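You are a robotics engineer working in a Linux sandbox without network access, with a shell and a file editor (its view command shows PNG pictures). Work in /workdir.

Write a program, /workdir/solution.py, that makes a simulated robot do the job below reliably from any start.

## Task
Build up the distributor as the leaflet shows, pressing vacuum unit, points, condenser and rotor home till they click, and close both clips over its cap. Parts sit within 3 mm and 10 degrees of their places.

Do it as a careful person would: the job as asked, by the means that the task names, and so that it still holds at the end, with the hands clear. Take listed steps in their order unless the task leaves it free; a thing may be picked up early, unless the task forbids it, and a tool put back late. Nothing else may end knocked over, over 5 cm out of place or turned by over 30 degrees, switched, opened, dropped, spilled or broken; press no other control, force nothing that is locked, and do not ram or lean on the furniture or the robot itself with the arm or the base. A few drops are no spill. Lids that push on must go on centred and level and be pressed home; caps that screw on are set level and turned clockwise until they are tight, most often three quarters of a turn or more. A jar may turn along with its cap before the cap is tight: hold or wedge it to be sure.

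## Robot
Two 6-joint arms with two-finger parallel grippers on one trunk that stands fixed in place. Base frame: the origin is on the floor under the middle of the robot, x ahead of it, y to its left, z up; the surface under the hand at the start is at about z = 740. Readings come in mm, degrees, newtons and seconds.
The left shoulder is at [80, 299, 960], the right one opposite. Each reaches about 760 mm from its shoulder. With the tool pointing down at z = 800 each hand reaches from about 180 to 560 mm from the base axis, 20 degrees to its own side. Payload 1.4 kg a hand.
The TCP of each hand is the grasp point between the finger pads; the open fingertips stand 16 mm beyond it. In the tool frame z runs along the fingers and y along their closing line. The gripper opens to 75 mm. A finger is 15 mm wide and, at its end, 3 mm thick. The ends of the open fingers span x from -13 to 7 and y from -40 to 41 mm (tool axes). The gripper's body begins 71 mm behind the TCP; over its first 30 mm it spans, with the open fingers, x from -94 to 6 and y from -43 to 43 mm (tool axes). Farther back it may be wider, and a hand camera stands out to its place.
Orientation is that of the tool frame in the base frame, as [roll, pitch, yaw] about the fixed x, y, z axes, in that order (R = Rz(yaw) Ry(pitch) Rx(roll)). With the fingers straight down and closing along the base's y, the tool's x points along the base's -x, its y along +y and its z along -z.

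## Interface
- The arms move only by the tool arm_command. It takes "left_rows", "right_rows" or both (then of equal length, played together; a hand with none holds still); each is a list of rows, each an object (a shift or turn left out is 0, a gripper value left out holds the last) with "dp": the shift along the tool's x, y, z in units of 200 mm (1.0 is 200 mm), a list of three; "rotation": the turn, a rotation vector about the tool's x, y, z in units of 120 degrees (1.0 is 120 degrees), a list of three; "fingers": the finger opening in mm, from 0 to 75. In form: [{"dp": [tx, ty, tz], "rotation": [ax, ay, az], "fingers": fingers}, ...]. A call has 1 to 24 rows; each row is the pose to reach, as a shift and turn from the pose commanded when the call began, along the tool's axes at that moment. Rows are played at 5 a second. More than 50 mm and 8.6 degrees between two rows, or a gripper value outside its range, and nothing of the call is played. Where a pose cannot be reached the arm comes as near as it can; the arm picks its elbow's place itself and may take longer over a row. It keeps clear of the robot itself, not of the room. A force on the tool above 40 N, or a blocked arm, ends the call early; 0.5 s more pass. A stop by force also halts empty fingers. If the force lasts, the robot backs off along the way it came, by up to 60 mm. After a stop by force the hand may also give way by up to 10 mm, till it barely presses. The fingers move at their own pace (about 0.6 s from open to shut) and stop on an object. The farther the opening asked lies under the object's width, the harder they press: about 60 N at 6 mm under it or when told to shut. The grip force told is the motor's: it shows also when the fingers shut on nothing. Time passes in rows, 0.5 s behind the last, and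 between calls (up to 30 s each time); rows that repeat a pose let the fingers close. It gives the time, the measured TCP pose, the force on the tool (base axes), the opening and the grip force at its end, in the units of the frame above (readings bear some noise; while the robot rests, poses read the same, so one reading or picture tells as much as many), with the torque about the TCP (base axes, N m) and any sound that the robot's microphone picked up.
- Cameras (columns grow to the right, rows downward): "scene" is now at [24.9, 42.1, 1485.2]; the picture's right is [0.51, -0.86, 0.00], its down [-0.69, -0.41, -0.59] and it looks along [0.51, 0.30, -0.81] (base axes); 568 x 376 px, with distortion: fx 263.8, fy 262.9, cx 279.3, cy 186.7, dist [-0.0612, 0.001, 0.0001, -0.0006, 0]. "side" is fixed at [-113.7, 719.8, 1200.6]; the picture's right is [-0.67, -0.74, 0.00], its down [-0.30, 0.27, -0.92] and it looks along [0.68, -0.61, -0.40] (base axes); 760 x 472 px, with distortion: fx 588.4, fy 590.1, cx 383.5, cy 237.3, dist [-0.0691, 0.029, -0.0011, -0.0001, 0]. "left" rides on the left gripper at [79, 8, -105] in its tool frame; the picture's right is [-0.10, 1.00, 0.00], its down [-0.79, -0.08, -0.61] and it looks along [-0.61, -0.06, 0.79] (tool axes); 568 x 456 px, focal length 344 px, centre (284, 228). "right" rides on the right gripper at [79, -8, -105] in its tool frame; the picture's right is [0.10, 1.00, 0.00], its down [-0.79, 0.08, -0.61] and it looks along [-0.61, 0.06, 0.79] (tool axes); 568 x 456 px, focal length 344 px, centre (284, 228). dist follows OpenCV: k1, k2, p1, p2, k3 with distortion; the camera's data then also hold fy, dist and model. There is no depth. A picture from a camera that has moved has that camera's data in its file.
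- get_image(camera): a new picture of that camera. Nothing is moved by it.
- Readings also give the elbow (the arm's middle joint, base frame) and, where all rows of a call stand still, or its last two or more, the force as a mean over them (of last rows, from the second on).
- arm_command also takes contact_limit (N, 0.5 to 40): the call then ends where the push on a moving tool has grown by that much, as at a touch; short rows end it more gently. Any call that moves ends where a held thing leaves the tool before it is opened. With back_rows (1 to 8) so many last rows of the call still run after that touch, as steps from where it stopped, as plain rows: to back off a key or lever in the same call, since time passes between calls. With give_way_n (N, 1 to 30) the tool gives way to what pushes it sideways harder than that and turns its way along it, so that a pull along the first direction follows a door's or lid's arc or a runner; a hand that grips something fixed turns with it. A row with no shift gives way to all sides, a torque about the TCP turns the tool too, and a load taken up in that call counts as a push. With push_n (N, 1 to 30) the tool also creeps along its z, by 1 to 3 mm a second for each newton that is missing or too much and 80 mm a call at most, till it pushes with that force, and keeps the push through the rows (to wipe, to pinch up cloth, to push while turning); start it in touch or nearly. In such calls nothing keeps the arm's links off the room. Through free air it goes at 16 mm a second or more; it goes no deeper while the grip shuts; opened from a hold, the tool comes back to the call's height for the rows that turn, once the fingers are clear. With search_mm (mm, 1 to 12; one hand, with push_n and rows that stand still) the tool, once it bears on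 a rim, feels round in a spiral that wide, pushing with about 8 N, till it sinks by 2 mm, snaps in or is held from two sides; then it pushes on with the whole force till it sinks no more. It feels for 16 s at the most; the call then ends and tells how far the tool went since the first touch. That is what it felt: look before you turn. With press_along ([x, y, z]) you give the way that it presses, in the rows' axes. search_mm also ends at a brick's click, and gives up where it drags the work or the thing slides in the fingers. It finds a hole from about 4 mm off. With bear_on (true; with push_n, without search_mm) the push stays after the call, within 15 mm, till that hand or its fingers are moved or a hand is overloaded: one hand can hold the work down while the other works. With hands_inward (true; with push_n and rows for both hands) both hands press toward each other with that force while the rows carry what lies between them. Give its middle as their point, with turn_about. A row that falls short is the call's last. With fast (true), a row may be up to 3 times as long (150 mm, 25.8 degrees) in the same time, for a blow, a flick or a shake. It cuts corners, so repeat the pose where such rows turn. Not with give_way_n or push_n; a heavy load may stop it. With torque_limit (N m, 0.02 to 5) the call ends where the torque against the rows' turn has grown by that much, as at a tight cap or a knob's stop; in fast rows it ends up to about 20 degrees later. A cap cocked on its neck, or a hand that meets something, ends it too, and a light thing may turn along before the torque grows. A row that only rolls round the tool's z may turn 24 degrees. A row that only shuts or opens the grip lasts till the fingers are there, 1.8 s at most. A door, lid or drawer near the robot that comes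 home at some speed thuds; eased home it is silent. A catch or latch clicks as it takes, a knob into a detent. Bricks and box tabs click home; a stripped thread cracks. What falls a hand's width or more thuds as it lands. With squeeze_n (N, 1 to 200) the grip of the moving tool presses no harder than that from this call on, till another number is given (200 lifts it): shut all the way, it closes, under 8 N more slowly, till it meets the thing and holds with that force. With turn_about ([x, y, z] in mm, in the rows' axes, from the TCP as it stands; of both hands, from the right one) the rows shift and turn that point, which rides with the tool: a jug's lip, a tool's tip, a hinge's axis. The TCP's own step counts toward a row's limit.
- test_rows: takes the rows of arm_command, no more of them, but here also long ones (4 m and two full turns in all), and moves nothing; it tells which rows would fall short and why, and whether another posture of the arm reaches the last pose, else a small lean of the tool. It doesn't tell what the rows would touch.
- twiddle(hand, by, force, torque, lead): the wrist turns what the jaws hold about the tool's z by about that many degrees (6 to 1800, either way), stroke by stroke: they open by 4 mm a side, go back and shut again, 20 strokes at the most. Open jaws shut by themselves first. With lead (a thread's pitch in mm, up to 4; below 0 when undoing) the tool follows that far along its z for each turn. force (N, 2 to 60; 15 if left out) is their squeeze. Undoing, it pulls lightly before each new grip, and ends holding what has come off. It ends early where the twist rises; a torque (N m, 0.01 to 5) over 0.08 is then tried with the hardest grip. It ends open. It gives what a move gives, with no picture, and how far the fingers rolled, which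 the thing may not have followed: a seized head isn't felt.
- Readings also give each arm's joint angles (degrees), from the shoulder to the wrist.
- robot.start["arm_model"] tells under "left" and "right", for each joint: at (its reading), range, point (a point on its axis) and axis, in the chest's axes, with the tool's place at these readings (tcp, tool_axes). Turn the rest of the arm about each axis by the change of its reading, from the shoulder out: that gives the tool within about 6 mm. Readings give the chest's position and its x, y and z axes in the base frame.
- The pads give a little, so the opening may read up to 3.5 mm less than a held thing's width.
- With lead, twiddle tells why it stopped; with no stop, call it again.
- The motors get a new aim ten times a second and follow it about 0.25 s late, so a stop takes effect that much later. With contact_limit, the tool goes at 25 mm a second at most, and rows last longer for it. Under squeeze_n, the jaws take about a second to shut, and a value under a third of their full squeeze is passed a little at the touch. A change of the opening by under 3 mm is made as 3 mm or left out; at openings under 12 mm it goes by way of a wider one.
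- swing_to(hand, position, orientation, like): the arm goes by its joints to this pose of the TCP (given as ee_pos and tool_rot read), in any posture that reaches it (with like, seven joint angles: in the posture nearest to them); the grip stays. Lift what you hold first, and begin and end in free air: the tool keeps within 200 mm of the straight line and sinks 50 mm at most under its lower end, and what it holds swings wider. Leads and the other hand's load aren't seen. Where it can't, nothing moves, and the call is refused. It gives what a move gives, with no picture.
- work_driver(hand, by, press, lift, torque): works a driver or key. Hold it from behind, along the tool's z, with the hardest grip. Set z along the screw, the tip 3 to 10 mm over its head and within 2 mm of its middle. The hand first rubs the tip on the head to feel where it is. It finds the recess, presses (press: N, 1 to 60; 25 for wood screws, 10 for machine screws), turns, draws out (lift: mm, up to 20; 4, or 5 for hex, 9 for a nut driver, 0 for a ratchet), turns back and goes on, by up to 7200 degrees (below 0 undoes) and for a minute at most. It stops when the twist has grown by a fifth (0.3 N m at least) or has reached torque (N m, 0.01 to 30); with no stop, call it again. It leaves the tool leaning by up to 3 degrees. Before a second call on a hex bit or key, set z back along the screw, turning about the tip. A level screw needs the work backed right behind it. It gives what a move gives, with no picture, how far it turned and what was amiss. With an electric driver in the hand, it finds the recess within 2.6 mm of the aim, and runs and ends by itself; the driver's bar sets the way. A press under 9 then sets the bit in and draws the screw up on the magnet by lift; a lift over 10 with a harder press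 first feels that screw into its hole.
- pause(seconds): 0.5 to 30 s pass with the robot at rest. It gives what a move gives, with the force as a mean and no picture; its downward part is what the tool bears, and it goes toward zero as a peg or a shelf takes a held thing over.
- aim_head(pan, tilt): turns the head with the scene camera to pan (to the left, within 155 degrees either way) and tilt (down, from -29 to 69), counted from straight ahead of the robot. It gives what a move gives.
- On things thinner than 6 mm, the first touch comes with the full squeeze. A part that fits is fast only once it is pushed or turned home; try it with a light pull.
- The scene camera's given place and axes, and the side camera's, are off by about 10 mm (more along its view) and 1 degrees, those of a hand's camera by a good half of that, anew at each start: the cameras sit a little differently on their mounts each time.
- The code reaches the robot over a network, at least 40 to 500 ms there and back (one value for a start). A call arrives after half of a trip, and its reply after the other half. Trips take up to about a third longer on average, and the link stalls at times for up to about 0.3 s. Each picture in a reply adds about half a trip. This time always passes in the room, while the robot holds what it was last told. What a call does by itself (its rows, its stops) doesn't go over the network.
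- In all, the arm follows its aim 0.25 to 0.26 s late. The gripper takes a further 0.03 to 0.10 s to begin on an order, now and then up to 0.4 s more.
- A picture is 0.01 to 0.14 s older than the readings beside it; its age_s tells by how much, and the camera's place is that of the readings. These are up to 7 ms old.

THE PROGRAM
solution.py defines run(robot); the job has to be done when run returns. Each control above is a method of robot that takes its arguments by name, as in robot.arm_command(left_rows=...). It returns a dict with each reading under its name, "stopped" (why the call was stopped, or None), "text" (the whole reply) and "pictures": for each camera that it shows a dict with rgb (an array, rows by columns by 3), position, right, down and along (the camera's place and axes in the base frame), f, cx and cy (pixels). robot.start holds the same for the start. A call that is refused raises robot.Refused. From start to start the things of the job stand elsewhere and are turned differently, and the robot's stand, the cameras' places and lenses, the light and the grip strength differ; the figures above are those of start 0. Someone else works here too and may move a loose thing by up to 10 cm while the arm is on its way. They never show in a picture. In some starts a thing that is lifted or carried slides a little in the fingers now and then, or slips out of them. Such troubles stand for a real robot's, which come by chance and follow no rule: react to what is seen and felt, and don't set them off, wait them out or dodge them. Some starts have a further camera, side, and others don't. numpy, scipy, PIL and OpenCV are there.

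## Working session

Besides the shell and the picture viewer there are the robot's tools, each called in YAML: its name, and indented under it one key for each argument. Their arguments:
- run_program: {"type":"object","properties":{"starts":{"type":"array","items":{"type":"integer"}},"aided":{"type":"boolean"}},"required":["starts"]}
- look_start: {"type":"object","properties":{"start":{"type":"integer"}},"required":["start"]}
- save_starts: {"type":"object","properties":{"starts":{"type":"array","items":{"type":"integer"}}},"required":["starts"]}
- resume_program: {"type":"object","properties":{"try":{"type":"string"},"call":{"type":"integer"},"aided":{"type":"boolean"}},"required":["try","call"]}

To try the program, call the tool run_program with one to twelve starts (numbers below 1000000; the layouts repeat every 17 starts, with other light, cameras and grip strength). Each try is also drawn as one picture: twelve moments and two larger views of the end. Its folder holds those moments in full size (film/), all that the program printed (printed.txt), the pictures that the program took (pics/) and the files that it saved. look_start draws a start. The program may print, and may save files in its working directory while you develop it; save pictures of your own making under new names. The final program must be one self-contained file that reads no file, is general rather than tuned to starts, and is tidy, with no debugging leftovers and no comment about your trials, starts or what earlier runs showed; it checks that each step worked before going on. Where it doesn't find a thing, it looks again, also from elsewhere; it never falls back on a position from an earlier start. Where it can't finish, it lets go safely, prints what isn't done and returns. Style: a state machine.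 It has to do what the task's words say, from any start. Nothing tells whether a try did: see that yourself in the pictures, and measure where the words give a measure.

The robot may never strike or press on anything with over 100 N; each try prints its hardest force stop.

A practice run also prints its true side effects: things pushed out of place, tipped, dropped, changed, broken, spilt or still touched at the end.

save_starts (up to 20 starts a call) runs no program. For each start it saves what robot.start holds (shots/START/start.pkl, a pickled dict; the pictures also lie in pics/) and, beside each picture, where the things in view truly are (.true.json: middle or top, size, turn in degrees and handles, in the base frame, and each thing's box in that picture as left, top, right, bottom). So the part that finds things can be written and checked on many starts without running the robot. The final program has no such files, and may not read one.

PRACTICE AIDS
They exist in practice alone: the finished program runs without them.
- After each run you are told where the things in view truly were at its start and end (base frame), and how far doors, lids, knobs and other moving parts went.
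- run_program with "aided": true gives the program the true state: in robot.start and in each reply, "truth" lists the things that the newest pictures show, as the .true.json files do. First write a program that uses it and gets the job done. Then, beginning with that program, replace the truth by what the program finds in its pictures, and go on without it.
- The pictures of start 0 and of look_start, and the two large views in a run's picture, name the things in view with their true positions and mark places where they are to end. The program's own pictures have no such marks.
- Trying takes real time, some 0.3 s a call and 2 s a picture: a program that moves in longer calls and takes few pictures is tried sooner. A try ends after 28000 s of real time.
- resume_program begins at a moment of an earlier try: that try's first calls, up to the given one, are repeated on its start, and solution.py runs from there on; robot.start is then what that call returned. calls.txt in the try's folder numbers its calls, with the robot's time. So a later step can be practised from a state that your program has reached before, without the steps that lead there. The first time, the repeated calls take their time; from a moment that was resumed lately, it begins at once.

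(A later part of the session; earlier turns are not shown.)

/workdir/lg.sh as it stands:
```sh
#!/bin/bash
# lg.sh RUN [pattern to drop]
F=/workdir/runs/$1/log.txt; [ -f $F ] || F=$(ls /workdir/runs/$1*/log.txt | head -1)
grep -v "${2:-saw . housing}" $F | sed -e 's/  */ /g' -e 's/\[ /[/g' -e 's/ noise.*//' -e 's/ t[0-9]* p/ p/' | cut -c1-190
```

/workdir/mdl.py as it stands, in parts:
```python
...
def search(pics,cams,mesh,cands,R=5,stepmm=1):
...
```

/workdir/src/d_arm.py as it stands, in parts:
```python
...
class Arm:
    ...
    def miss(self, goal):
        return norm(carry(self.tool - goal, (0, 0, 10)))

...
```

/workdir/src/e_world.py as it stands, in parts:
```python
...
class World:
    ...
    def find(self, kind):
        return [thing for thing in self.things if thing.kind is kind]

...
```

View /workdir/v/a.png

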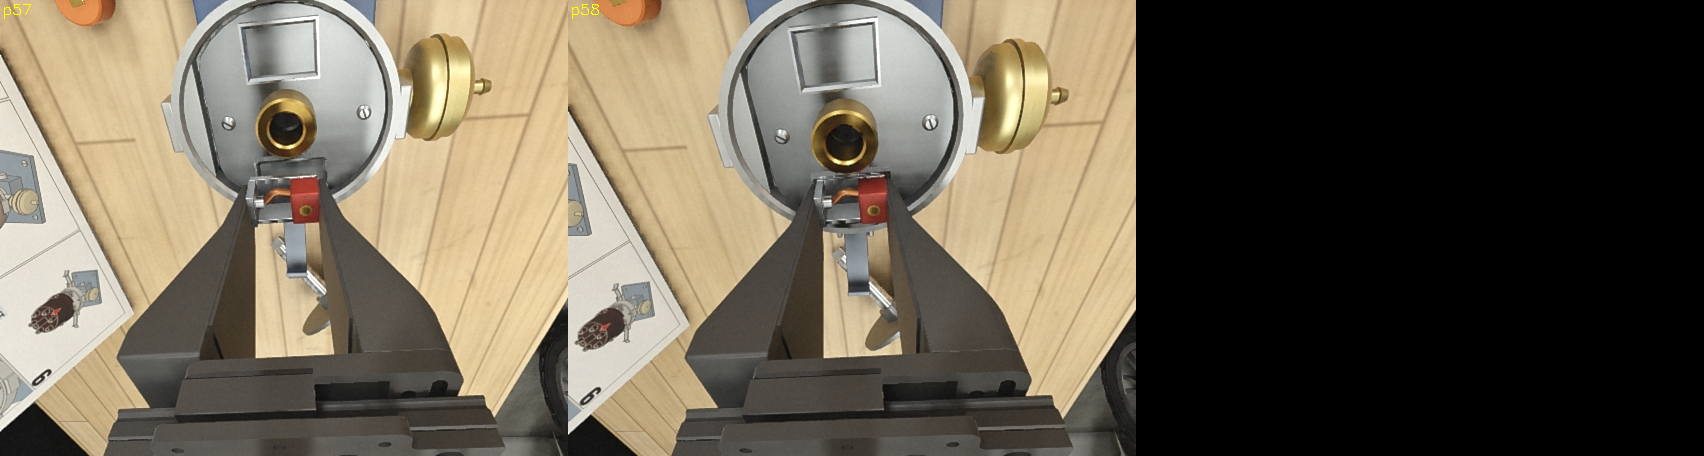

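```bash
cd /workdir && sed -n 140,460p src/f_plan.py
```

```text
        joints = arm.joints_for(pose(rot, place)) if norm((place - arm.foot)[:2]) > 175 else None
        if joint_room(joints) > 4 and arm_gap(things, arm, joints, arm.opening, floor) > 20:
            hidden = points_gap([t for t in things if norm(t.middle - point) > t.kind.mesh.radius],
                                np.linspace(point, eye, 25)[2:], 15) < 15
            found.append((abs(turn) / 100 + abs(tilt - 5) / 30 + 3 * hidden, joints))
    return sorted(found, key=lambda entry: entry[0])


class Grasp:
    """A way to hold a part: the tool's pose in the part's axes. A firm one will do for seating it."""

    def __init__(self, tool, middle, width, play, cost=0.0, firm=True):
        self.tool, self.middle, self.width, self.play, self.cost, self.firm = tool, middle, width, play, cost, firm
        self.opening, self.square, self.shifted = width + 2 * play, tool, False

    def skewed(self, kind, frame):
        """Rougher grasps of the part at a frame, turned about the vertical and leaning sideways."""
        up, most = frame[2, :3], 0 if kind in ROUND_GRIPS else min(20, 520 / self.width)
        level = unit(np.cross(up, self.tool[:3, 1]))
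        for turn, lean in itertools.product({0, -most, most}, range(-28, 29, 7)):
            tool = pose(rotmat(up * turn) @ rotmat(level * lean), self.middle) @ shift(*-self.middle) @ self.tool
            tool = shift(*(up * max(0, 1 - bench_gap(frame @ tool, self.opening)))) @ tool
            x, y, z = carry(inv(tool), kind.cloud).T
            bitten = y[(z < 13.5) & (np.abs(x - FINGERTIP[0]) < 6) & (np.abs(y) < self.opening / 2)]
            if (turn or lean) and len(bitten) and np.ptp(bitten) > self.width * cos(lean) - 1.5:
                grasp = Grasp(tool, self.middle, self.width, self.play, self.cost + abs(turn) / 15 + abs(lean) / 8, False)
                grasp.square = self.tool
                yield grasp


def grasps(kind, middle, width, turns, tilts, depths, play=6, cost=0.0, firm=True, axes=LEVEL):
    """Grasps that come down on a point, closing along y turned about z and tilted about that line."""
    found = []
    for turn, tilt, depth in itertools.product(turns, tilts, depths):
        tool = pose(axes @ rz(turn) @ ry(tilt) @ DOWN, middle) @ shift(-2, 0, -depth)
        points = carry(inv(tool), kind.cloud)
        beside = points[np.abs(points[:, 1]) > width / 2 + 0.8]
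        if hand_gaps(points, width + 2 * play).min() > 0.9 and (kind is not ROTOR or all(hand_gaps(beside, width) > 4)):
            found.append(Grasp(tool, np.array(middle, float), width, play, cost + 0.15 * (depth - depths[0]), firm))
    return found


ROUND, HALVES, QUARTERS = range(0, 360, 15), (0, 180), (90, 270)
ALL_TILTS, SOME_TILTS = range(-180, 180, 9), (0, -10, 10, -20, 20, -30, 30, -40, 40, -48, 48)
ROUND_GRIPS = (PLATE, SHAFT, ROTOR, CAP)
TURN_IN_GRIP = (*ROUND_GRIPS, WEIGHT)
GRASPS = {
    VACUUM: grasps(VACUUM, (-36.8, 0, 0), 45.6, HALVES, range(-72, 73, 6), (4,), play=8),
    PLATE: grasps(PLATE, (0, 0, 13), 23.2, ROUND[::3], SOME_TILTS, (9, 11, 13), play=4)
    + grasps(PLATE, (0, 0, 13), 23.2, [*ROUND[1::3], *ROUND[2::3]], SOME_TILTS, (11, 13), play=4, cost=1, firm=False),
    POINTS: grasps(POINTS, (0, 0, 12), 28, QUARTERS, ALL_TILTS, (12.5, 14))
    + grasps(POINTS, (-8.5, 0, 9.5), 13.6, HALVES, ALL_TILTS, (11, 13), cost=1, firm=False)
    + grasps(POINTS, (-8.5, 0, 8.4), 17, HALVES, ALL_TILTS, (11, 13, 14.5), cost=1, firm=False, axes=rx(90)),
    CONDENSER: grasps(CONDENSER, (0, 0, 11), 24, QUARTERS, ALL_TILTS, (12.5, 13.5))
    + grasps(CONDENSER, (0, 0, 8.8), 16.4, HALVES, ALL_TILTS, (11, 13), cost=1, firm=False),
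    SHAFT: grasps(SHAFT, (0, 0, 88), 11.6, ROUND, range(-60, 61, 10), (7, 10), play=4)
    + grasps(SHAFT, (0, 0, 45), 11.8, ROUND, (85, 100, 115, 130, -85, -100, -115, -130), (10,), cost=1, firm=False)
    + grasps(SHAFT, (0, 0, 88), 11.6, ROUND, (70, -70, 80, -80), (10,), play=4, cost=1, firm=False),
    WEIGHT: sum((grasps(WEIGHT, (22 * cos(a), 22 * sin(a), 5.5), 15.3, (a + 90, a + 270), SOME_TILTS, (12, 13.5), 5,
                        ((a - 42) / 24) ** 2, 15 < a < 75) for a in (10, 25, 40, 55, 70, 82)), [])
    + sum((grasps(WEIGHT, (12.2, 11.8, z), 46, (40, 220), ALL_TILTS, (12, 13.5), 5, 1.5 + abs(z - 4.3) / 4, False)
           for z in (0.3, 4.3, 8.3)), []),
    ROTOR: grasps(ROTOR, (0, 0, 9.5), 24, (0, -10, 10, -20, 20, 180, 170, 190, 160, 200), SOME_TILTS, (9, 12))
    + sum((grasps(ROTOR, rz(a) @ (9.2, 0, z), 41.7, (a + 90, a + 270), ALL_TILTS, (10, 13), 6, 1.5 + abs(a) / 10, False)
           for a, z in ((0, 12), (-11, 12), (11, 12), (0, 9))), []),
    CAP: grasps(CAP, (0, 0, 89), 17.2, ROUND, SOME_TILTS, (3, 8), play=5),
}


class Seat:
    """Where a part belongs on its base and from which way it comes.

    Three distances from there tell where it meets the mouth, where it is surely inside, and
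    where it is let go. A part that is turned in stands in its bore already."""

    def __init__(self, kind, base, frames, mouth, inside, let_go=0.0, way=-UP, clicks=False, turned_in=False,
                 tolerance=(2.2, 7.5)):
        self.kind, self.base, self.frames, self.way, self.tolerance = kind, base, frames, np.array(way, float), tolerance
        self.mouth, self.inside, self.let_go, self.clicks, self.turned_in = mouth, inside, let_go, clicks, turned_in

    def holds(self, part, place):
        """Whether a part is within the tolerance of its place."""
        errors = norm(part.middle - carry(place, self.kind.mesh.middle)), norm(step_between(place, part.frame)[3:])
        return all(np.less(errors, self.tolerance))


def turns_at(place, turns):
    return [pose(rz(turn), place) for turn in turns]


SEATS = [
    Seat(VACUUM, HOUSING, [shift(-30.8, 0, 54)], 12.7, 8.5, way=(1, 0, 0), clicks=True),
    Seat(PLATE, HOUSING, [shift(0, 0, 74)], 10, 4),
    Seat(POINTS, PLATE, [shift(0, 25.5, 4)], 4.4, 2.9, clicks=True),
    Seat(CONDENSER, PLATE, turns_at((0, -25.5, 4), HALVES), 4.4, 2.9, clicks=True),
    Seat(SHAFT, HOUSING, turns_at((0, 0, 39.3), ROUND), 52.7, 43, tolerance=(12, 12)),
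    Seat(SHAFT, HOUSING, turns_at((0, 0, 33.6), HALVES), 5.7, 2.8, turned_in=True),
    Seat(WEIGHT, SHAFT, turns_at((0, 0, 72), (90,)), 11.3, 8, let_go=5),
    Seat(WEIGHT, SHAFT, turns_at((0, 0, 72), (270,)), 11.3, 8, let_go=5),
    Seat(ROTOR, SHAFT, turns_at((0, 0, 84.3), (270,)), 9.7, 5, clicks=True),
    Seat(CAP, HOUSING, turns_at((0, 0, 78), HALVES), 6, 4),
]


class Move:
    """A part's way from where it lies: the arm, the grasp, and its seat or a stop on the bench.

    A part that is shoved is not held: the grasp is where the fingertips start behind it."""

    def __init__(self, cost, part, arm, grasp, goal, final=False, shoved=False):
        self.cost, self.part, self.arm, self.grasp, self.goal = cost, part, arm, grasp, goal
        self.final, self.shoved = final, shoved


def cheapest(costs, count):
    return dict(sorted(costs.items(), key=lambda item: item[1])[:count])


class Planner:
    """Finds a grasp that serves both where a part lies and at its seat, or else a stop between."""

    def __init__(self, arms, others, part, seat, base, shunned, least_room):
        self.arms, self.others, self.part, self.seat, self.base = arms, others, part, seat, base
        self.shunned, self.least_room = shunned, least_room
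        self.lying = [thing for thing in others if thing.kind in GRASPS and not thing.aloft]
        self.way = base[:3, :3] @ seat.way
        self.choices = list(itertools.product(arms, GRASPS[part.kind]))

    @staticmethod
    def awkwardness(arm, tool, opening, rise):
        """The cost of a tool pose for an arm that must get there from a rise away."""
        joints = arm.joints_for(tool)
        if joint_room(joints) < 2.5 or joint_room(arm.joints_for(shift(*rise) @ tool)) < 1.5:
            return math.inf
        if tool[0, 3] < 400 and stand_gap(arm, joints, opening) < 12:
            return math.inf
        return ((angle_between(tool[:3, 2], -UP) / 35) ** 2 + max(0, 1 - joint_room(joints) / 15) * 2
                + max(0, 60 - joints[2]) / 25 + max(0, 34 - joints[2]) / 3)

    def reachable(self, frame, choices, low=0.8):
        """The cost of those pairs of an arm and a grasp that get at the part over an empty bench."""
        costs = {}
        for arm, grasp in choices:
            tool = frame @ grasp.tool
            if tool[2, 2] < -0.6 and abs(tool[2, 1]) < 0.5 and bench_gap(tool, grasp.opening) > low:
                lean = abs(tool[2, 1])
                cost = self.awkwardness(arm, tool, grasp.opening, 20 * UP) + grasp.cost + 5 * lean
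                if cost < math.inf and (lean < 0.2 or not grasp.firm):
                    costs[arm, grasp] = cost
        return costs

    def room(self, tools, opening, things=None):
        """The hand's least distance from things at some poses."""
        gap = 10
        for tool in tools:
            if gap > -1:
                gap = things_gap(self.others if things is None else things, tool, opening, gap)
        return gap

    def screened(self, arm, frame, grasp):
        """How much other things keep the camera from seeing a part that the hand comes down on, from 0 to 1."""
        eye = (frame @ grasp.tool @ arm.mount)[:3, 3] + 30 * UP
        return 1 - points_gap(self.others, np.linspace(carry(frame, grasp.middle), eye, 14)[2:], 12) / 12

    def distrust(self, arm, grasp):
        """The cost of being like the grasps that have led to setbacks."""
        return 2 * sum(arm is other and norm(step_between(tool, grasp.tool)[3:]) < 22 for other, tool in self.shunned)

    def level_choices(self, up):
        """The pairs of an arm and a grasp that come from above and close level, given the part's upward way."""
        return [(arm, grasp) for arm, grasp in self.choices
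                if abs(up @ grasp.tool[:3, 1]) < 0.2 and up @ grasp.tool[:3, 2] < -0.6]

    def picks(self, frame=None, rough=True):
        """The cost of each way to pick the part up, with rough ways only where there is no good one."""
        def roomy(choices):
            costs = {}
            for (arm, grasp), cost in cheapest(self.reachable(frame, choices), None).items():
                tools = descent(frame @ grasp.tool) if len(costs) < 200 else None
                room = self.room(tools, grasp.opening) if tools else 0
                if room > self.least_room and self.room(tools[1:], grasp.opening, [part]) > 3:
                    costs[arm, grasp] = (cost + (10 - room) ** 2 / 12 + 4 * self.screened(arm, frame, grasp)
                                         + self.distrust(arm, grasp))
            return costs

        frame = self.part.frame if frame is None else frame
        part, level = Thing(self.part.kind, frame), self.level_choices(frame[2, :3])
        costs = roomy(level)
        if rough and min(costs.values(), default=math.inf) > 5:
            costs.update(roomy((arm, skewed) for arm, grasp in level for skewed in grasp.skewed(part.kind, frame)))
        return costs

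    def blindness(self, arm, tool, goal):
        """The cost of a poor view of the seat from the camera."""
        camera = shift(*(-self.way * self.seat.mouth)) @ tool @ arm.mount
        mouth = goal[:3, 3] - self.way * self.seat.mouth
        _, down, along = carry(inv(camera), mouth)
        steep = angle_between(mouth - camera[:3, 3], -UP)
        return max(0, -down / along - 0.35) * 40 + max(0, steep - 60) / 10 + max(0, 18 - steep) / 4

    def seatings(self, choices, enough=12, least_room=0.3):
        """The cheapest moves by which these pairs of an arm and a grasp seat the part."""
        options, rise = [], -self.way * (self.seat.mouth + 12)
        goals = [self.base @ frame for frame in self.seat.frames]
        if self.seat.turned_in:
            goals = [min(goals, key=lambda goal: norm(step_between(goal, self.part.frame)))]
        for ((arm, grasp), before), goal in itertools.product(choices.items(), goals):
            tool = shift(*(-self.way * self.seat.let_go)) @ goal @ grasp.tool
            if grasp.firm and tool[2, 2] < -0.6 and bench_gap(tool, grasp.opening) > 4:
                cost = before + self.awkwardness(arm, tool, grasp.opening, rise)
                if cost < math.inf:
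                    cost += self.blindness(arm, tool, goal)
                    options.append((Move(cost, self.part, arm, grasp, goal, final=True), tool))
        moves = {}
        for move, tool in sorted(options, key=lambda option: option[0].cost):
            if len(moves) < enough and (move.arm, move.grasp) not in moves:
                tools = [shift(*(share * rise)) @ tool for share in (0, 0.2, 0.45, 0.7, 1, 1.5, 2)]
                room = self.room(tools[:5], move.grasp.width + 2)
                if room > least_room and self.room(tools, move.grasp.opening, self.lying) > 6 + least_room:
                    move.cost += max(0, 4 - room) / 2
                    moves[move.arm, move.grasp] = move
        return moves

    def ways_down(self, now):
        """The turns in which a part that lay so may be let go on the bench, each with the one it comes to rest in."""
        kind = self.part.kind
        if kind.axis is not None:
            now = LEVEL if kind is VACUUM else ry(65) @ rz(heading((-now[2, 0], now[2, 1])))
        yield now, now
        for rest in (rest[:3, :3] for rest in kind.rests if kind.axis is None):
            if abs(rest[2] @ now[2]) < 0.5 and rest[2, 2] > now[2, 2] - 0.5:
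                short = 5 if kind is WEIGHT and rest[2, 2] < 0.5 else 24
                yield rest @ rotmat(unit(np.cross(now[2], rest[2])) * short), rest

    def prospects(self, rest):
        """What remains to be done after each way to pick the part from this turn: seat it, or tip it farther up."""
        choices = self.level_choices(rest[2])
        costs = {choice: move.cost for choice, move in self.seatings(dict.fromkeys(choices, 0), 60).items()}
        for held, then in self.ways_down(rest):
            frame = shift(0, 0, TABLE) @ self.part.kind.resting(held)
            for arm, grasp in choices if then[2, 2] > rest[2, 2] + 0.5 else []:
                tool = frame @ grasp.tool
                if tool[2, 2] < -0.7 and abs(tool[2, 1]) < 0.2 and bench_gap(tool, grasp.opening) > -1:
                    costs.setdefault((arm, grasp), 16 - 8 * then[2, 2])
        return costs

    def relay(self, picks, spots):
        """The move to the stop on the bench from which the seat is best reached, or None."""
        picks, best, kind = cheapest(picks, 50), None, self.part.kind
        for held, rest in self.ways_down(kind.lying_near(self.part.frame)[:3, :3]):
            prospects = self.prospects(rest)
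            for spot, turn in itertools.product(spots, range(0, 360, 30)):
                goal = pose(rz(turn), spot) @ kind.resting(held)
                puts = {choice: cost + picks[choice] for choice, cost in self.reachable(goal, picks, -1).items()}
                if puts and norm(step_between(self.part.frame, goal)) > 25:
                    onward = self.reachable(pose(rz(turn), spot) @ kind.resting(rest), prospects)
                    onward = sorted(cost + prospects[choice] for choice, cost in onward.items())
                    onward = np.mean(onward[:4]) if len(onward) > 1 else 30 + abs(spot[1]) / 100
                    for (arm, grasp), cost in cheapest(puts, 3).items():
                        if ((best is None or cost + onward < best.cost)
                                and self.room(descent(goal @ grasp.tool), grasp.opening) > 9):
                            best = Move(cost + onward, self.part, arm, grasp, goal)
        return best

    def strokes(self, course, length):
        """The moves that shove the part so far along the bench with the fingertips, the cheapest first."""
        part, moves = self.part, []
        points = carry(part.frame, part.kind.cloud)
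        centre, way = points.mean(axis=0) * [1, 1, 0], rz(course)[:, 0]
        along, across, _ = ((points - centre) @ rz(course)).T
        tip = centre + way * (along[np.abs(across) < 9].min() - 14) + (TABLE + 5) * UP
        for swing, lean, roll in itertools.product(range(0, 360, 30), (8, 20, 32, 44), range(0, 360, 30)):
            tool = pose(rz(swing) @ rx(lean) @ rz(roll) @ DOWN, tip) @ shift(*-FINGERTIP)
            tool = shift(0, 0, 2 - bench_gap(tool, SHOVE_OPENING)) @ tool
            for arm in self.arms if carry(tool, FINGERTIP)[2] < TABLE + 6 else []:
                cost = sum(self.awkwardness(arm, shift(*(step * way)) @ tool, SHOVE_OPENING, 10 * UP)
                           for step in (0, length + 8)) / 2
                grasp = Grasp(inv(part.frame) @ tool, part.kind.mesh.middle, SHOVE_OPENING, 0)
                moves.append(Move(cost + self.distrust(arm, grasp), part, arm, grasp,
                                  shift(*((length + 8) * way)) @ part.frame, shoved=True))
        return sorted((move for move in moves if move.cost < math.inf), key=lambda move: move.cost)

    def shove(self):
        """The move that shoves a part which the fingers cannot get round to a better place, or None."""
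        part, places = self.part, []
        points = carry(part.frame, part.kind.cloud)
        for course, length in itertools.product(range(0, 360, 30), (30, 60)):
            way = rz(course)[:, 0] * length
            gaps = [points_gap(self.others, points + share * way, 50) for share in (0, 0.3, 0.6, 1)]
            if min(gaps[1:]) > min(gaps[0], 8):
                picks = self.picks(shift(*way) @ part.frame, rough=False)
                far = min(norm(part.middle + way - arm.foot) for arm in self.arms)
                places.append((np.mean(sorted([*picks.values(), 12, 12, 12, 12])[:4]) - gaps[-1] / 10
                               + max(0, far - 480) / 15 + length / 40, course, length))
        for _, course, length in sorted(places):
            for move in self.strokes(course, length):
                start, end = part.frame @ move.grasp.tool, move.goal @ move.grasp.tool
                if (self.room(descent(start), SHOVE_OPENING, [part]) > 2
                        and self.room([*descent(start), blend(start, end, 0.5), *descent(end)], SHOVE_OPENING) > 4):
                    return move
        return None

    def seat_is_open(self):
        """Whether the part and the hand have room at the seat."""
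        goal, reach = self.base @ self.seat.frames[0], np.linspace(0, self.seat.mouth + 30, 4)
        passage = np.vstack([carry(goal, self.part.kind.cloud) - out * self.way for out in reach])
        return points_gap(self.lying, passage, 6) > 5 and self.seatings(dict.fromkeys(self.choices, 0), 1)

    def plan(self, spots):
        """The best move for the part, or None."""
        if not self.seat_is_open():
            return None
        picks = self.picks()
        move = min(self.seatings(picks).values(), key=lambda move: move.cost, default=None)
        if (move is None or move.cost > 7) and not self.seat.turned_in:
            relay = self.relay(picks, spots)
            if relay and (move is None or relay.cost + 4 < move.cost):
                return relay
        return move
```

```bash
cd /workdir && cat > t63.py <<'E'
import glob,re,collections
for d in sorted(glob.glob('runs/0[345]*_start*')):
    try: L=open(d+'/log.txt').read().splitlines()
    except: continue
    out=[];kind=None;seq=[];c0=None
    for l in L:
        m=re.search(r'STATE (line_up|approach) (\w+)',l)
        if m: kind=m.group(2)
        if 'STATE close_clip' in l: kind='clip'
        if 'STATE press' in l or 'STATE close_clip' in l: seq=[]
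        m=re.search(r'push (\d+) miss',l)
        if m and int(m.group(1))>0: seq.append(int(m.group(1)))
        if 'blocked' in l and 'TEXT' in l: seq.append('B')
        if ('STATE release' in l or 'STATE shift_grip' in l or (kind=='clip' and ('STATE choose' in l))) and seq is not None and kind in('vacuum','points','condenser','rotor','clip'):
            n=[s for s in seq if s!='B']
            out.append(f"{kind[:4]}:{n[-1] if n else 0}{'#%d'%len(n) if len(n)>4 else ''}{'B'*seq.count('B')}{'!' if 'shift' in l else ''}"); seq=[]
            if kind=='clip': kind=None
    if out: print(d[5:],' '.join(out))
E
python3 t63.py | tail -75
```

```text
037_start0 vacu:29#5BB poin:34#6B! poin:34#6B! poin:29#5 cond:34#6B! cond:34#6B!
037_start1 vacu:24B
037_start10 vacu:34#6BB! vacu:0 poin:19 cond:14 roto:19 clip:19 clip:34#6 clip:34#6 clip:29#5
037_start2 vacu:24 poin:24 cond:14 roto:24 clip:19 clip:24
037_start4 vacu:19 poin:34#6B! poin:34#6B! poin:19 cond:14
037_start6 vacu:19 poin:34#6! poin:34#6 cond:19
040_start11 vacu:24B poin:19 cond:14 roto:24 clip:19 clip:14
040_start12 vacu:24 poin:19 cond:14 roto:19 clip:14 clip:19
040_start3 vacu:24 poin:19 cond:14 roto:19 clip:14 clip:24
040_start9 vacu:24#5BB
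041_start22 vacu:24B poin:24#6 cond:14 roto:19 clip:14 clip:24
041_start24 vacu:24B poin:19 cond:14 roto:19 clip:14 clip:24
041_start25 vacu:24 poin:24#6 cond:14 roto:19 clip:19 clip:14
041_start26 vacu:19 poin:24#6 cond:19 roto:14 clip:14 clip:14
041_start30 vacu:24 poin:24#6 cond:19 roto:19 clip:19 clip:14
041_start31 vacu:24#6 poin:19 cond:14
041_start32 vacu:24#5B poin:19 cond:14 roto:19 clip:24 clip:24#5
041_start33 vacu:19 poin:24 cond:14 roto:14 clip:19 clip:14
042_start17 vacu:19 poin:14 cond:19 roto:19 clip:19 clip:29#7
042_start18 vacu:24B poin:19 cond:14 roto:14 clip:14 clip:14
042_start19 vacu:24#5B poin:19 cond:14
042_start21 vacu:19 poin:19 cond:14 roto:19 clip:24#5 clip:14
042_start23 vacu:24B poin:14 cond:14 roto:19 clip:19 clip:19
042_start27 vacu:19 poin:24#6 cond:19 roto:19 clip:24 clip:14
042_start37 vacu:24 poin:19 cond:19 roto:24 clip:14 clip:19
042_start48 vacu:24 poin:24 cond:19 roto:19 clip:24 clip:19
043_start19 roto:19 clip:19 clip:24
044_start44 vacu:24 poin:19 cond:14 roto:19 clip:14 clip:14
044_start51 vacu:19 poin:19 cond:14 roto:19 clip:14 clip:19
044_start52 vacu:19 poin:24 cond:19 roto:19 clip:19 clip:34#11
044_start54 vacu:24 poin:19 cond:24 roto:19 clip:14 clip:19
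044_start58 vacu:19 poin:19 cond:14 roto:19 clip:24 clip:19
044_start65 vacu:24#5 poin:19 cond:24 roto:24 clip:19 clip:19
047_start42 vacu:24 poin:19
048_start38 vacu:24#5B poin:19 cond:19 roto:14 clip:14 clip:19
048_start42 vacu:24#5 poin:19 cond:24
048_start47 vacu:24
048_start51 vacu:19 poin:14
050_start100 vacu:19
050_start101 vacu:19 poin:24#6 cond:14 roto:19 clip:14 clip:29#8
050_start102 vacu:24B poin:19 cond:14 roto:19 clip:24 clip:24#5
050_start103 vacu:24B! vacu:24B! vacu:24#5B poin:19 cond:14 roto:19 clip:14 clip:19
050_start104 vacu:24#5B poin:24 cond:14 roto:19 clip:24#5 clip:14
050_start105 vacu:24 poin:19 cond:14 roto:24 clip:19 clip:14
050_start106 vacu:24#5B poin:24 cond:14 roto:19 clip:19 clip:14
050_start107 vacu:24B! vacu:24B poin:29#8 cond:14 roto:19 clip:24 clip:19
050_start108 vacu:24B poin:19 cond:19 roto:24 clip:24 clip:19
050_start109 vacu:24#5BB poin:24 cond:19 roto:19 clip:19 clip:19
050_start110 vacu:24 poin:19 cond:19 roto:19 clip:24 clip:14
050_start111 vacu:19 poin:24#6 cond:14 roto:24 clip:19 clip:14
052_start103 vacu:24B
053_start112 vacu:24 poin:24 cond:34#12BBB!
053_start113 vacu:24B
053_start114 vacu:19 poin:19
053_start115 vacu:24 poin:19 cond:14
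053_start116 vacu:34#12B!
053_start117 vacu:19 poin:24#6 cond:14
054_start116 vacu:24 poin:19 cond:14 roto:19 clip:24 clip:24
054_start118 vacu:19 poin:19 cond:19 roto:19 clip:24#5 clip:19
054_start119 vacu:24B poin:19 cond:19 roto:24 clip:19 clip:19
054_start120 vacu:34B poin:19 cond:19 roto:19 clip:24 clip:19
054_start121 vacu:19 poin:14 cond:19 roto:19 clip:24#5 clip:14
054_start122 vacu:24 poin:14 cond:14 roto:19 clip:24#5 clip:24
054_start123 vacu:24#5 poin:14 cond:19 roto:19 clip:19 clip:14
054_start124 vacu:19 poin:34#12BBB! poin:34B! poin:34#12BBB!
```

```bash
cd /workdir && ./lg.sh 054_start124 | awk '{c=substr($1,2)+0} c>=327 && c<=412' | grep -v glide | head -90; cat src/z_dev.py | sed -n 1,147p
```

```text
[327 p74] STATE choose 
[327 p74] STATE approach points left tilt 0/0 w28 cost 4.4 final True firm True shoved False from [355.58 147.34 748.59] to [528.3 202.81 817.87]
[330 p75] saw l points 0.54 0.18 1.00 at [357.01 152.34 748.55] miss [0. -0.01 0.69 -0.05 -0.03 0. ]
[330 p75] STATE grip 
[332 p76] saw l points 0.48 0.15 1.00 at [356.9 152.44 748.66] miss [0.24 0.02 1.06 -0.1 0.01 -0.04]
[341 p77] held points 0.52 -0.08 0.99 vs prior [1.01 0.01 -1.23 0.11 -0.44 -1.04] open 26.9
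[341 p77] STATE convey 
[341 p77] STATE line_up points left tilt 0/0 w28 cost 0.6 final True firm True shoved False from [356.9 152.44 748.66] to [528.29 202.81 817.86]
[344 p78] held points 0.52 0.79 0.99 vs prior [0.94 0.08 -1.64 0.19 -0.07 -0.29] open 26.9
[344 p78] NOT SEEN plate 0.21 0.73 0.63
[344 p78] SIGHT miss [0.38 -0.42 34.12] rot [-0.1 -0.4 -0.6] F [2.2 -0.2 -0.2] truth [([512.0, 201.0, 862.0], -90.0, 1)]
[346 p79] held points 0.50 0.78 0.99 vs prior [1.02 0.03 -1.64 0.11 -0.17 -0.1 ] open 26.9
[346 p79] NOT SEEN plate 0.17 0.53 0.54
[346 p79] SIGHT miss [-1.16 0.2 12.1 ] rot [0. 0.1 -0.3] F [-1. 0.4 0.1] truth [([511.0, 202.0, 840.0], -90.0, 0)]
[346 p79] STATE insert 
[351 p79] wiggle [-1.3 0.1 0.9] -> [-1.4 -2.1 -5.3] F [4.4 -1. 0.1]
[352 p80] held points 0.49 0.73 0.77 vs prior [0.64 -0.1 -1.32 -0.33 -0.32 0.39] open 26.9
[352 p80] NOT SEEN plate 0.20 0.57 0.53
[352 p80] SIGHT miss [-1.52 -2.1 -5.96] rot [-0.6 0.2 -0.7] F [4.4 -1. 0.1] truth [([510.0, 200.0, 823.0], -90.0, 0)]
[353 p80] STATE press 
[354 p80] wiggle [-4.3 0.9 -6. ] -> [-2.3 -1.8 -6. ] F [3.9 -0.8 1.2]
[355 p80] push 8 miss [-1.8 -0.2 -6.7] F [-0.2 -0.5 3.7] clicks 1
[356 p80] push 14 miss [-1.5 0.3 -6.8] F [-3.1 0.4 3.6] clicks 1
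[357 p80] push 19 miss [-1.5 0.2 -6.7] F [0.6 -0.7 3. ] clicks 1
[358 p80] push 24 miss [-1.5 0.4 -7.1] F [-3.3 0.9 2.2] clicks 1
[359 p80] push 24 miss [-1.5 -1.7 -6.8] F [3.2 -2.2 3.2] clicks 1
[360 p80] push 24 miss [-1.9 -0.1 -7.1] F [-3.1 1.9 0.6] clicks 1
[361 p80] push 29 miss [-1.6 0.1 -7.3] F [-3. 1. 2.1] clicks 1
[362 p80] push 29 miss [-1.2 0.5 -7.1] F [1.8 -1. 4.2] clicks 1
[363 p80] push 29 miss [-3.3 0.5 -7.4] F [-3.8 0.3 0.1] clicks 1
[364 p80] push 34 miss [-3.4 0.6 -7.9] F [-3.7 0.8 0.6] clicks 1
[365 p80] TEXT stopped in row 11 (left hand): the arm was blocked; the commanded pose is now the measured one None [] []
[365 p80] push 34 miss [-5.9 0.9 -7.8] F [2.9 -1.4 5.3] clicks 1
[365 p80] STATE line_up points left tilt 0/0 w28 cost 0.6 final True firm True shoved False from [356.92 152.37 748.63] to [528.29 202.81 817.86]
[368 p81] held points 0.50 0.79 0.99 vs prior [0.58 -0.07 -2.36 -0.16 0.08 -0.2 ] open 26.9
[368 p81] NOT SEEN plate 0.14 0.64 0.59
[368 p81] SIGHT miss [0.12 0.82 26.84] rot [0.8 0.8 0.6] F [4.8 -2.6 1. ] truth [([512.0, 203.0, 857.0], -89.0, 3)]
[370 p82] held points 0.51 0.82 0.99 vs prior [0. -0. -0. 0. 0. 0.] open 26.9
[370 p82] NOT SEEN plate 0.15 0.57 0.54
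[370 p82] SIGHT miss [2.08 2.1 17.89] rot [1.6 -1.3 -0. ] F [1.8 0.4 0.4] truth [([514.0, 202.0, 843.0], -90.0, 2)]
[370 p82] STATE insert 
[377 p82] wiggle [1. 0.5 3.1] -> [-1.1 -0.4 -2.9] F [3.4 -1.7 1.3]
[378 p83] held points 0.53 0.75 0.88 vs prior [0.56 0.07 -0.26 0.37 -2.17 0. ] open 26.9
[378 p83] NOT SEEN plate 0.21 0.56 0.47
[378 p83] SIGHT miss [-0.89 -0.14 -2.89] rot [-2.1 0.8 0.3] F [3.4 -1.7 1.3] truth [([511.0, 201.0, 823.0], -89.0, 0)]
[379 p83] STATE press 
[380 p83] wiggle [-0.4 0.6 -0.1] -> [-1.7 0.1 -3.1] F [4.1 -1. 3.5]
[381 p83] TEXT stopped in row 10 (left hand): the arm was blocked; the commanded pose is now the measured one None [] []
[381 p83] push 34 miss [-4.5 5. -3.2] F [0.7 -0.4 2.2] clicks 1
[381 p83] STATE shift_grip 
[382 p83] push 0 miss [-4.2 3.9 -1. ] F [-1.1 1.2 3.8] clicks 1
[386 p84] held points 0.54 0.77 0.84 vs prior [0. 0. -0. 0. 0. 0.] open 26.9
[386 p84] NOT SEEN plate 0.17 0.49 0.51
[386 p84] SIGHT miss [-2.58 1.54 -2.35] rot [-3.6 1.4 1.3] F [-2.15 0.87 -0.12] truth [([510.0, 203.0, 824.0], -89.0, 1)]
[386 p84] STATE press 
[387 p84] wiggle [-2.6 1.5 -2.4] -> [-2.6 -3.2 -3.4] F [2.2 -0.9 5.3]
[388 p84] push 8 miss [-1.9 -2. -3.3] F [-2.7 0.2 6. ] clicks 1
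[389 p84] push 14 miss [-2.1 -3. -3.5] F [-2.1 0.7 4.8] clicks 1
[390 p84] push 19 miss [-1.4 -1.6 -3.3] F [-1.5 -0.5 6. ] clicks 1
[391 p84] push 24 miss [-2. -3.1 -3.4] F [-3.2 1.4 5.5] clicks 1
[392 p84] push 24 miss [-2.1 -3. -3.6] F [-1.1 -0.2 7.1] clicks 1
[393 p84] push 24 miss [-1.8 -2.9 -3.5] F [-1.8 0.3 5. ] clicks 1
[394 p84] push 29 miss [-1.7 -3.4 -3.3] F [-3.7 1.7 2.7] clicks 1
[395 p84] push 29 miss [-1.4 -3.1 -3.2] F [2.3 -2.1 7. ] clicks 1
[396 p84] push 29 miss [-1.8 -3.3 -3.4] F [-4.2 1.3 4.4] clicks 1
[397 p84] TEXT stopped in row 9 (left hand): the arm was blocked (hand on something outside); the commanded pose is now the measured one None [] []
[397 p84] push 34 miss [-4.6 3.2 -3.4] F [2.9 -0.9 4.9] clicks 1
[398 p84] TEXT stopped in row 9 (left hand): the arm was blocked (hand on something outside); the commanded pose is now the measured one None [] []
[398 p84] push 34 miss [-7.3 2.7 -2.8] F [1.7 -1.3 4.2] clicks 1
[399 p84] TEXT stopped in row 9 (left hand): the arm was blocked (hand on something outside); the commanded pose is now the measured one None [] []
[399 p84] push 34 miss [-9.5 2.4 -2.6] F [1. -1.3 4.5] clicks 1
[399 p84] STATE shift_grip 
[399 p84] SETBACK shift_grip the points does not click
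[399 p84] STATE recover 
[401 p84] STATE convey 
[401 p84] STATE set_down points left tilt -3/-3 w28 cost 0.3 final False firm False shoved False from [356.92 152.32 748.63] to [358.83 146.32 740.43]
[406 p85] held points 0.53 -0.06 0.99 vs prior [0.09 0.03 -0.42 -0.11 0.87 -0.27] open 26.9
[410 p85] STATE choose 
[410 p85] STATE give_up 


# ---------------------------------------------------------------- development only
import pickle, sys, os, time, collections
np.set_printoptions(precision=2, suppress=True, linewidth=200)
LOG = open('log.txt', 'w', buffering=1)
DEV = dict(calls=0, pics=0, truth={}, t=0.0)
def note(*a): print(f"[{DEV['calls']} t{DEV['t']:.0f} p{DEV['pics']}]", *[np.round(x, 2) if isinstance(x, (float, np.ndarray)) else x for x in a], file=LOG)
class Tap:
    def __init__(s, robot): s.r = robot; s.start = robot.start; s.Refused = robot.Refused; s.f = open('tape.pkl', 'wb'); pickle.dump(('start', {}, dict(robot.start)), s.f)
    def __getattr__(s, name):
        def f(**k):
            r = getattr(s.r, name)(**k); DEV['calls'] += 1; DEV['t'] = r.get('t', DEV['t']); DEV['pics'] += name == 'get_image'
            pickle.dump((name, k, {a: b for a, b in r.items() if a != 'pictures' or name == 'get_image'}), s.f); s.f.flush()
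            if 'truth' in r: DEV['truth'] = r['truth']
            if name == 'get_image': DEV['rgb'] = r['pictures'][k['camera']]['rgb']
            if name != 'get_image':
                extra = [l for l in r['text'].split('\n') if not l.startswith(('left', 'right', 't:', 'chest', 'head'))]
                if r['stopped'] or r.get('heard') or 'out of reach' in r['text']: note('TEXT', r['stopped'], r.get('heard'), [l for l in extra if 'reach' in l], [l for l in r['text'].split('\n') if 'out of reach' in l])
            return r
        return f
_pinit = Picture.__init__
def pinit(s, d): _pinit(s, d); s.raw = d['rgb']; s.no = DEV['pics']; s.call = DEV['calls']
Picture.__init__ = pinit
os.makedirs('fits', exist_ok=True); FITS = open('fits.pkl', 'wb')
def shot(fit, label, size=220):
    pic = fit.picture; u = pic.project(carry(fit.frame, fit.mesh.points)); c = (u.min(0) + u.max(0)) / 2; h = (u.max(0) - u.min(0)).max() / 2 * 1.3 + 8; z = size / (2 * h)
    M = np.array([[-z, 0, size / 2 + z * c[0]], [0, -z, size / 2 + z * c[1]]]); im = cv2.warpAffine(np.ascontiguousarray(pic.raw[:, :, ::-1]), M, (size, size), flags=cv2.INTER_CUBIC)
    for p in fit.outline().pixels[::1 if z > 1.5 else 2]: cv2.circle(im, tuple(np.round((M @ [*p, 1]) * 8).astype(int)), 3, (0, 0, 255), -1, cv2.LINE_AA, 3)
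    for k, t in enumerate((f'p{pic.no} {label}', f'{fit.support:.2f} {fit.colour:.2f} {fit.shown:.2f}')):
        cv2.putText(im, t, (2, 12 + 13 * k), 0, .42, (0, 0, 0), 3); cv2.putText(im, t, (2, 12 + 13 * k), 0, .42, (0, 255, 255), 1)
    nm = lambda m: next((k.name for k in KINDS.values() if k.mesh is m), None) or float(m.points[1, 1] * 2 - 4)
    pickle.dump(dict(pic=pic.no, call=pic.call, kind=nm(fit.mesh), frame=fit.frame, others=[(nm(m), f) for m, f in fit.others], label=label, support=fit.support, colour=fit.colour, shown=fit.shown), FITS); FITS.flush()
    DEV['n'] = DEV.get('n', 0) + 1; cv2.imwrite(f"fits/{DEV['n']:03d}_p{pic.no:03d}_{label.replace(' ', '_')}.png", im)
_record = World.record
def record(s, view, thing, fit):
    before = step_between(inv(view.camera) @ thing.frame, fit.frame); _record(s, view, thing, fit); shot(fit, thing.kind.name[:6])
    note('  saw', view.arm.name[0], thing.kind.name, f'{fit.support:.2f} {fit.colour:.2f} {fit.shown:.2f}', 'at', thing.middle, 'miss', before, 'noise', view.noise, view.arm.slack[0])
World.record = record

def noted(s, view, fit):
    shot(fit, 'held'); L = view.arm.load; F = view.arm.mount @ fit.frame
    note('  held', L.kind.name, f'{fit.support:.2f} {fit.colour:.2f} {fit.shown:.2f}', 'vs prior', step_between(np.eye(4), F @ inv(L.prior)), 'open', view.arm.opening)
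Arm.force = property(lambda s: np.array(s.link.readings.get(f"{s.name}_mean force", s.reading("wrist_force"))))
_pl = Fit.plausible.fget
def pl(s): DEV['fit'] = s; return _pl(s)
Fit.plausible = property(pl)
_tl = World.track_load
def track_load(s, view, *g):
    ok = _tl(s, view, *g); noted(s, view, DEV['fit']); return ok
World.track_load = track_load
def truth_of(kind):
    KN = {WEIGHT: 'advance weight', PLATE: 'breaker plate', POINTS: 'breaker points', CONDENSER: 'condenser', CAP: 'distributor cap', SHAFT: 'distributor shaft', ROTOR: 'rotor', VACUUM: 'vacuum unit', CLIP: 'spring clip'}
    T = DEV['truth']; T = T.get('things', []) if isinstance(T, dict) else T
    return [(t['centre'], t.get('yaw'), t.get('tilt')) for t in T if KN[kind] in t['name']]
def miss_of(s): a = s.move.arm; return s.base_frame(s.seat)[:3, :3].T @ (a.tool @ a.load.frame - s.goal)[:3, 3]
_sight = Job.sight
def sight(s):
    _sight(s); a = s.move.arm
    note('  SIGHT miss', miss_of(s), 'rot', step_between(s.goal, a.tool @ a.load.frame)[3:].round(1), 'F', a.force, 'truth', truth_of(s.seat.kind))
Job.sight = sight
_bear = Arm.bear
def bear(s, stages, point):
    try: _bear(s, stages, point)
    finally: note('  push', round(norm(stages[0][1])), 'miss', (s.tool - s.tool_at(stages[0][0]) @ s.tweak)[:3, 3].round(1), 'F', s.force, 'clicks', s.link.clicks)
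Arm.bear = bear
_wiggle = Job.wiggle
def wiggle(s, *a):
    b = miss_of(s); _wiggle(s, *a); note('  wiggle', b.round(1), '->', miss_of(s).round(1), 'F', s.move.arm.force)
Job.wiggle = wiggle
_glide = Arm.glide
def glide(s, goal, *a, **k):
    _glide(s, goal, *a, **k); note('    glide', (s.tool - goal)[:3, 3].round(1), 'lag', (s.aim - s.joints - s.burden()).round(1))
Arm.glide = glide
KINDS = {k.name: k for k in globals().values() if isinstance(k, Kind)}
def freeze(o, memo):
    import copy
    if id(o) in memo: return memo[id(o)]
    if isinstance(o, Kind): return ('@kind', o.name)
    if isinstance(o, (Tap, Picture, Mesh)): return None
    if isinstance(o, np.ndarray): return None if o.dtype == np.uint8 and o.size > 50000 else o
    if isinstance(o, collections.Counter): return ('@counter', dict(o))
    if isinstance(o, list): r = memo[id(o)] = []; r += [freeze(x, memo) for x in o]; return r
    if isinstance(o, tuple): return tuple(freeze(x, memo) for x in o)
    if isinstance(o, dict): return ('@dict', [(freeze(k, memo), freeze(v, memo)) for k, v in o.items()])
    if globals().get(type(o).__name__) is type(o):
        r = memo[id(o)] = {'@class': type(o).__name__}; r.update({k: freeze(v, memo) for k, v in vars(o).items() if k not in ('readings', 'robot')}); return r
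    return o
def thaw(o, memo):
    if id(o) in memo: return memo[id(o)]
    if isinstance(o, list): r = memo[id(o)] = []; r += [thaw(x, memo) for x in o]; return r
    if isinstance(o, tuple):
        if len(o) == 2 and isinstance(o[0], str) and o[0].startswith('@'):
            return KINDS[o[1]] if o[0] == '@kind' else collections.Counter(o[1]) if o[0] == '@counter' else {thaw(k, memo): thaw(v, memo) for k, v in o[1]}
        return tuple(thaw(x, memo) for x in o)
    if isinstance(o, dict):
        r = memo[id(o)] = object.__new__(globals()[o['@class']]); vars(r).update({k: thaw(v, memo) for k, v in o.items() if k != '@class'}); return r
    return o
os.makedirs('ck', exist_ok=True)
def checkpoint(job, state):
    rd = {k: v for k, v in job.link.readings.items() if k != 'pictures'}
    pickle.dump((freeze(job, {}), state.__name__, {k: DEV[k] for k in ('calls', 'pics')}, rd), open(f"ck/{DEV['calls']}.pkl", 'wb'))
def restore(robot, run, call):
    import glob
    frozen, name, dev, rd = pickle.load(open((glob.glob(f'/workdir/runs/{run}/ck/{call}.pkl') or glob.glob(f'/workdir/runs/{run}*/ck/{call}.pkl'))[0], 'rb')); DEV.update(dev)
    job = thaw(frozen, {}); job.link.robot = robot; job.link.readings = rd; vars(job).setdefault('presses', list(PRESSES))
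    for k, v in vars(Job(type('R', (), dict(start=rd)))).items(): vars(job).setdefault(k, v)
    for a in job.arms:
        for k, v in vars(Arm(job.link, a.name)).items(): vars(a).setdefault(k, v)
    if not job.clips:
        job.clips = dict(zip((1, -1), job.world.find(CLIP)))
        for c in job.clips.values(): c.doubt = np.diag(CLIP_SPREAD ** 2)
    if job.move: vars(job.move).setdefault('part', job.part); vars(job.move.grasp).setdefault('shifted', False); vars(job.move).setdefault('shoved', False)
    return job, getattr(job, {'approach': 'choose', 'close_clips': 'choose', 'finish': 'choose'}.get(name, name))
def describe(job, state):
    m = job.move; txt = ''
    if state.__name__ in ('approach', 'line_up', 'set_down') and m:
        tl = lambda F: round(angle_between((F @ m.grasp.tool)[:3, 2], -UP) * -np.sign((F @ m.grasp.tool)[2, 0]))
        txt = f"{job.part.kind.name} {m.arm.name} tilt {tl(job.part.frame)}/{tl(m.goal)} w{m.grasp.width} cost {m.cost:.1f} final {m.final} firm {m.grasp.firm} shoved {m.shoved} from {job.part.middle} to {m.goal[:3, 3]}"
    note('STATE', state.__name__, txt)

def gallery(job, n=5):
    """extra close views of the assembly"""
    used = []
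    def worth(arm, joints):
        cam = arm.tool_at(joints) @ arm.mount; d = unit(cam[:3, 3] - point)
        return min([angle_between(d, u) for u in used] + [50]) / 8
    for k in range(n):
        point = carry(job.housing.frame, (-25 if job.step == 1 else 0, 0, 65 if job.step < 3 else 90))
        v = job.look_at(point, 175 if k % 2 == 0 else 210, None, worth) or job.look_at(point, 240, None, worth)
        if v:
            used.append(unit(v.camera[:3, 3] - point))
            for t in [job.housing] + job.seated: job.world.track(v, t)

_track = World.track
def track(s, view, thing):
    ok = _track(s, view, thing)
    if not ok:
        fit = s.fit(view, thing)
        if fit and fit.slide().shown >= 0.12: fit.settle(); note('  NOT SEEN', thing.kind.name, f'{fit.support:.2f} {fit.colour:.2f} {fit.shown:.2f}'); shot(fit, 'not')
    return ok
World.track = track

_ca = Crew.clip_angle
def clip_angle(s, view, side):
    a = _ca(s, view, side); note('  CLIP', side, a); return a
Crew.clip_angle = clip_angle
```

```bash
cd /workdir && cat > t64.py <<'E'
import glob,re,sys
K=sys.argv[1]
for d in sorted(glob.glob('runs/0[45]*_start*')):
    try: L=open(d+'/log.txt').read().splitlines()
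    except: continue
    kind=None;n=0;held=sight=tilt='';on=False;miss=[]
    for l in L:
        l=re.sub(r'\s+',' ',l).replace('[ ','[')
        m=re.search(r'STATE line_up (\w+).*?(left|right) tilt (\S+)',l)
        if m: kind=m.group(1); tilt=m.group(2)[0]+m.group(3); slips=0
        if kind!=K: continue
        if ' held ' in l:
            held=re.search(r'vs prior (\[.*?\])',l).group(1)
            if max(abs(float(x)) for x in held[1:-1].split())<0.005: slips+=1
        if 'SIGHT' in l: sight=re.search(r'miss (.*?) F',l).group(1)+' '+l[l.find('truth')+6:]
        if 'STATE press' in l: n=0; on=True; miss=[]
        m=re.search(r'push (\d+) miss (\[.*?\])',l)
        if m and int(m.group(1))>0: n+=1; miss.append(float(m.group(2)[1:-1].split()[2]))
        if on and ('STATE release' in l or 'STATE shift_grip' in l):
            print(d[5:].ljust(13),tilt.ljust(8),n,'!' if 'shift' in l else ' ','S'*slips,held,sight,miss[-3:]); on=False
E
python3 t64.py points
```

```text
040_start11   l0/0     3    [0.37 0.13 -0.38 0.1 -0.27 -0.62] [0.58 0.98 1.44] rot [-0. -0.1 0.4] [([513.0, 252.0, 828.0], -90.0, 1)] [0.8, 0.7, -0.4]
040_start12   r9/9     3    [0.09 -0.05 -1.05 0.04 0.02 0.94] [-0.07 1.13 0.67] rot [-0.1 0.3 -0.5] [([412.0, 1.0, 828.0], -88.0, 0)] [0.1, 0.1, -0.6]
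040_start3    r-1/-1   3   S [0.33 -0.03 -0.45 0. -1.19 -0.3 ] [-0.25 -1.55 2.52] rot [-7.6 -0. 1.4] [([505.0, -291.0, 828.0], -134.0, 3)] [1.4, 1.2, -0.0]
041_start22   l0/0     6   S [0. -0. -0. 0. 0. 0.] [-0.45 0.98 1.83] rot [5.1 -0.6 -0.2] [([512.0, 200.0, 828.0], -88.0, 0)] [1.0, 0.7, -0.0]
041_start24   l-1/-1   3   S [-0.27 -0.14 0.43 0.52 -1.62 0.98] [0.27 -0.24 2.35] rot [1.8 -0.8 -0.8] [([513.0, 201.0, 828.0], -91.0, 2)] [2.1, 2.2, 1.0]
041_start25   l-1/-1   6   S [-0. 0. -0. 0. 0. 0.] [-0.1 -0.42 1.8 ] rot [-5.5 0.3 0.7] [([413.0, 101.0, 828.0], -90.0, 0)] [0.9, 0.4, -1.2]
041_start26   l0/0     6   S [0. 0. 0. 0. 0. 0.] [-0.37 1.82 1.77] rot [5.8 -0.1 -0.7] [([513.0, 151.0, 828.0], -91.0, 1)] [1.1, 0.6, 0.3]
041_start30   l0/-1    6   S [0. -0. 0. 0. 0. 0.] [0.7 -0.39 1.58] rot [-6. -0.2 0.7] [([464.0, 101.0, 828.0], -91.0, 0)] [0.7, 0.2, -0.7]
041_start31   r0/0     3    [-0.27 0.04 -1.08 0.19 0.05 -0.91] [0.86 -0.14 1.2 ] rot [-0.3 0. 0.8] [([503.0, -289.0, 828.0], -130.0, 1)] [0.8, 1.0, -0.4]
041_start32   l0/0     3    [-0.28 -0.04 -0.71 -0.25 -0.47 0.26] [0.11 0.19 1.03] rot [-0.3 -0.1 0.7] [([513.0, 151.0, 828.0], -89.0, 0)] [-0.3, 0.1, -1.5]
041_start33   l0/-1    4    [-0.35 0.1 -0.99 0.25 -0.14 -1.27] [-1.04 0.36 1.63] rot [-0. -0. 1.7] [([513.0, 201.0, 828.0], -90.0, 1)] [0.9, 0.8, -0.3]
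042_start17   l-4/-4   2    [0.42 0.09 -0.89 0.51 2.28 0.06] [0.49 -0.34 2.87] rot [-2.1 -0.4 0.1] [([511.0, 201.0, 828.0], -85.0, 4)] [2.4, 2.0]
042_start18   l0/0     3   S [0. -0. -0. 0. 0. 0.] [-0.23 -0.6 1.92] rot [-1.8 -1.3 -2.2] [([512.0, 201.0, 828.0], -89.0, 0)] [1.5, 1.5, 0.7]
042_start19   r9/9     3    [0.8 0.01 -1.08 0.16 0.02 1.06] [-0.87 1.38 0.34] rot [0.3 0.4 0.2] [([462.0, -50.0, 828.0], -88.0, 1)] [-0.0, 0.1, -1.3]Traceback (most recent call last):
  File "/workdir/t64.py", line 13, in <module>
    held=re.search(r'vs prior (\[.*?\])',l).group(1)
         ^^^^^^^^^^^^^^^^^^^^^^^^^^^^^^^^^^^^^^^^
AttributeError: 'NoneType' object has no attribute 'group'
```

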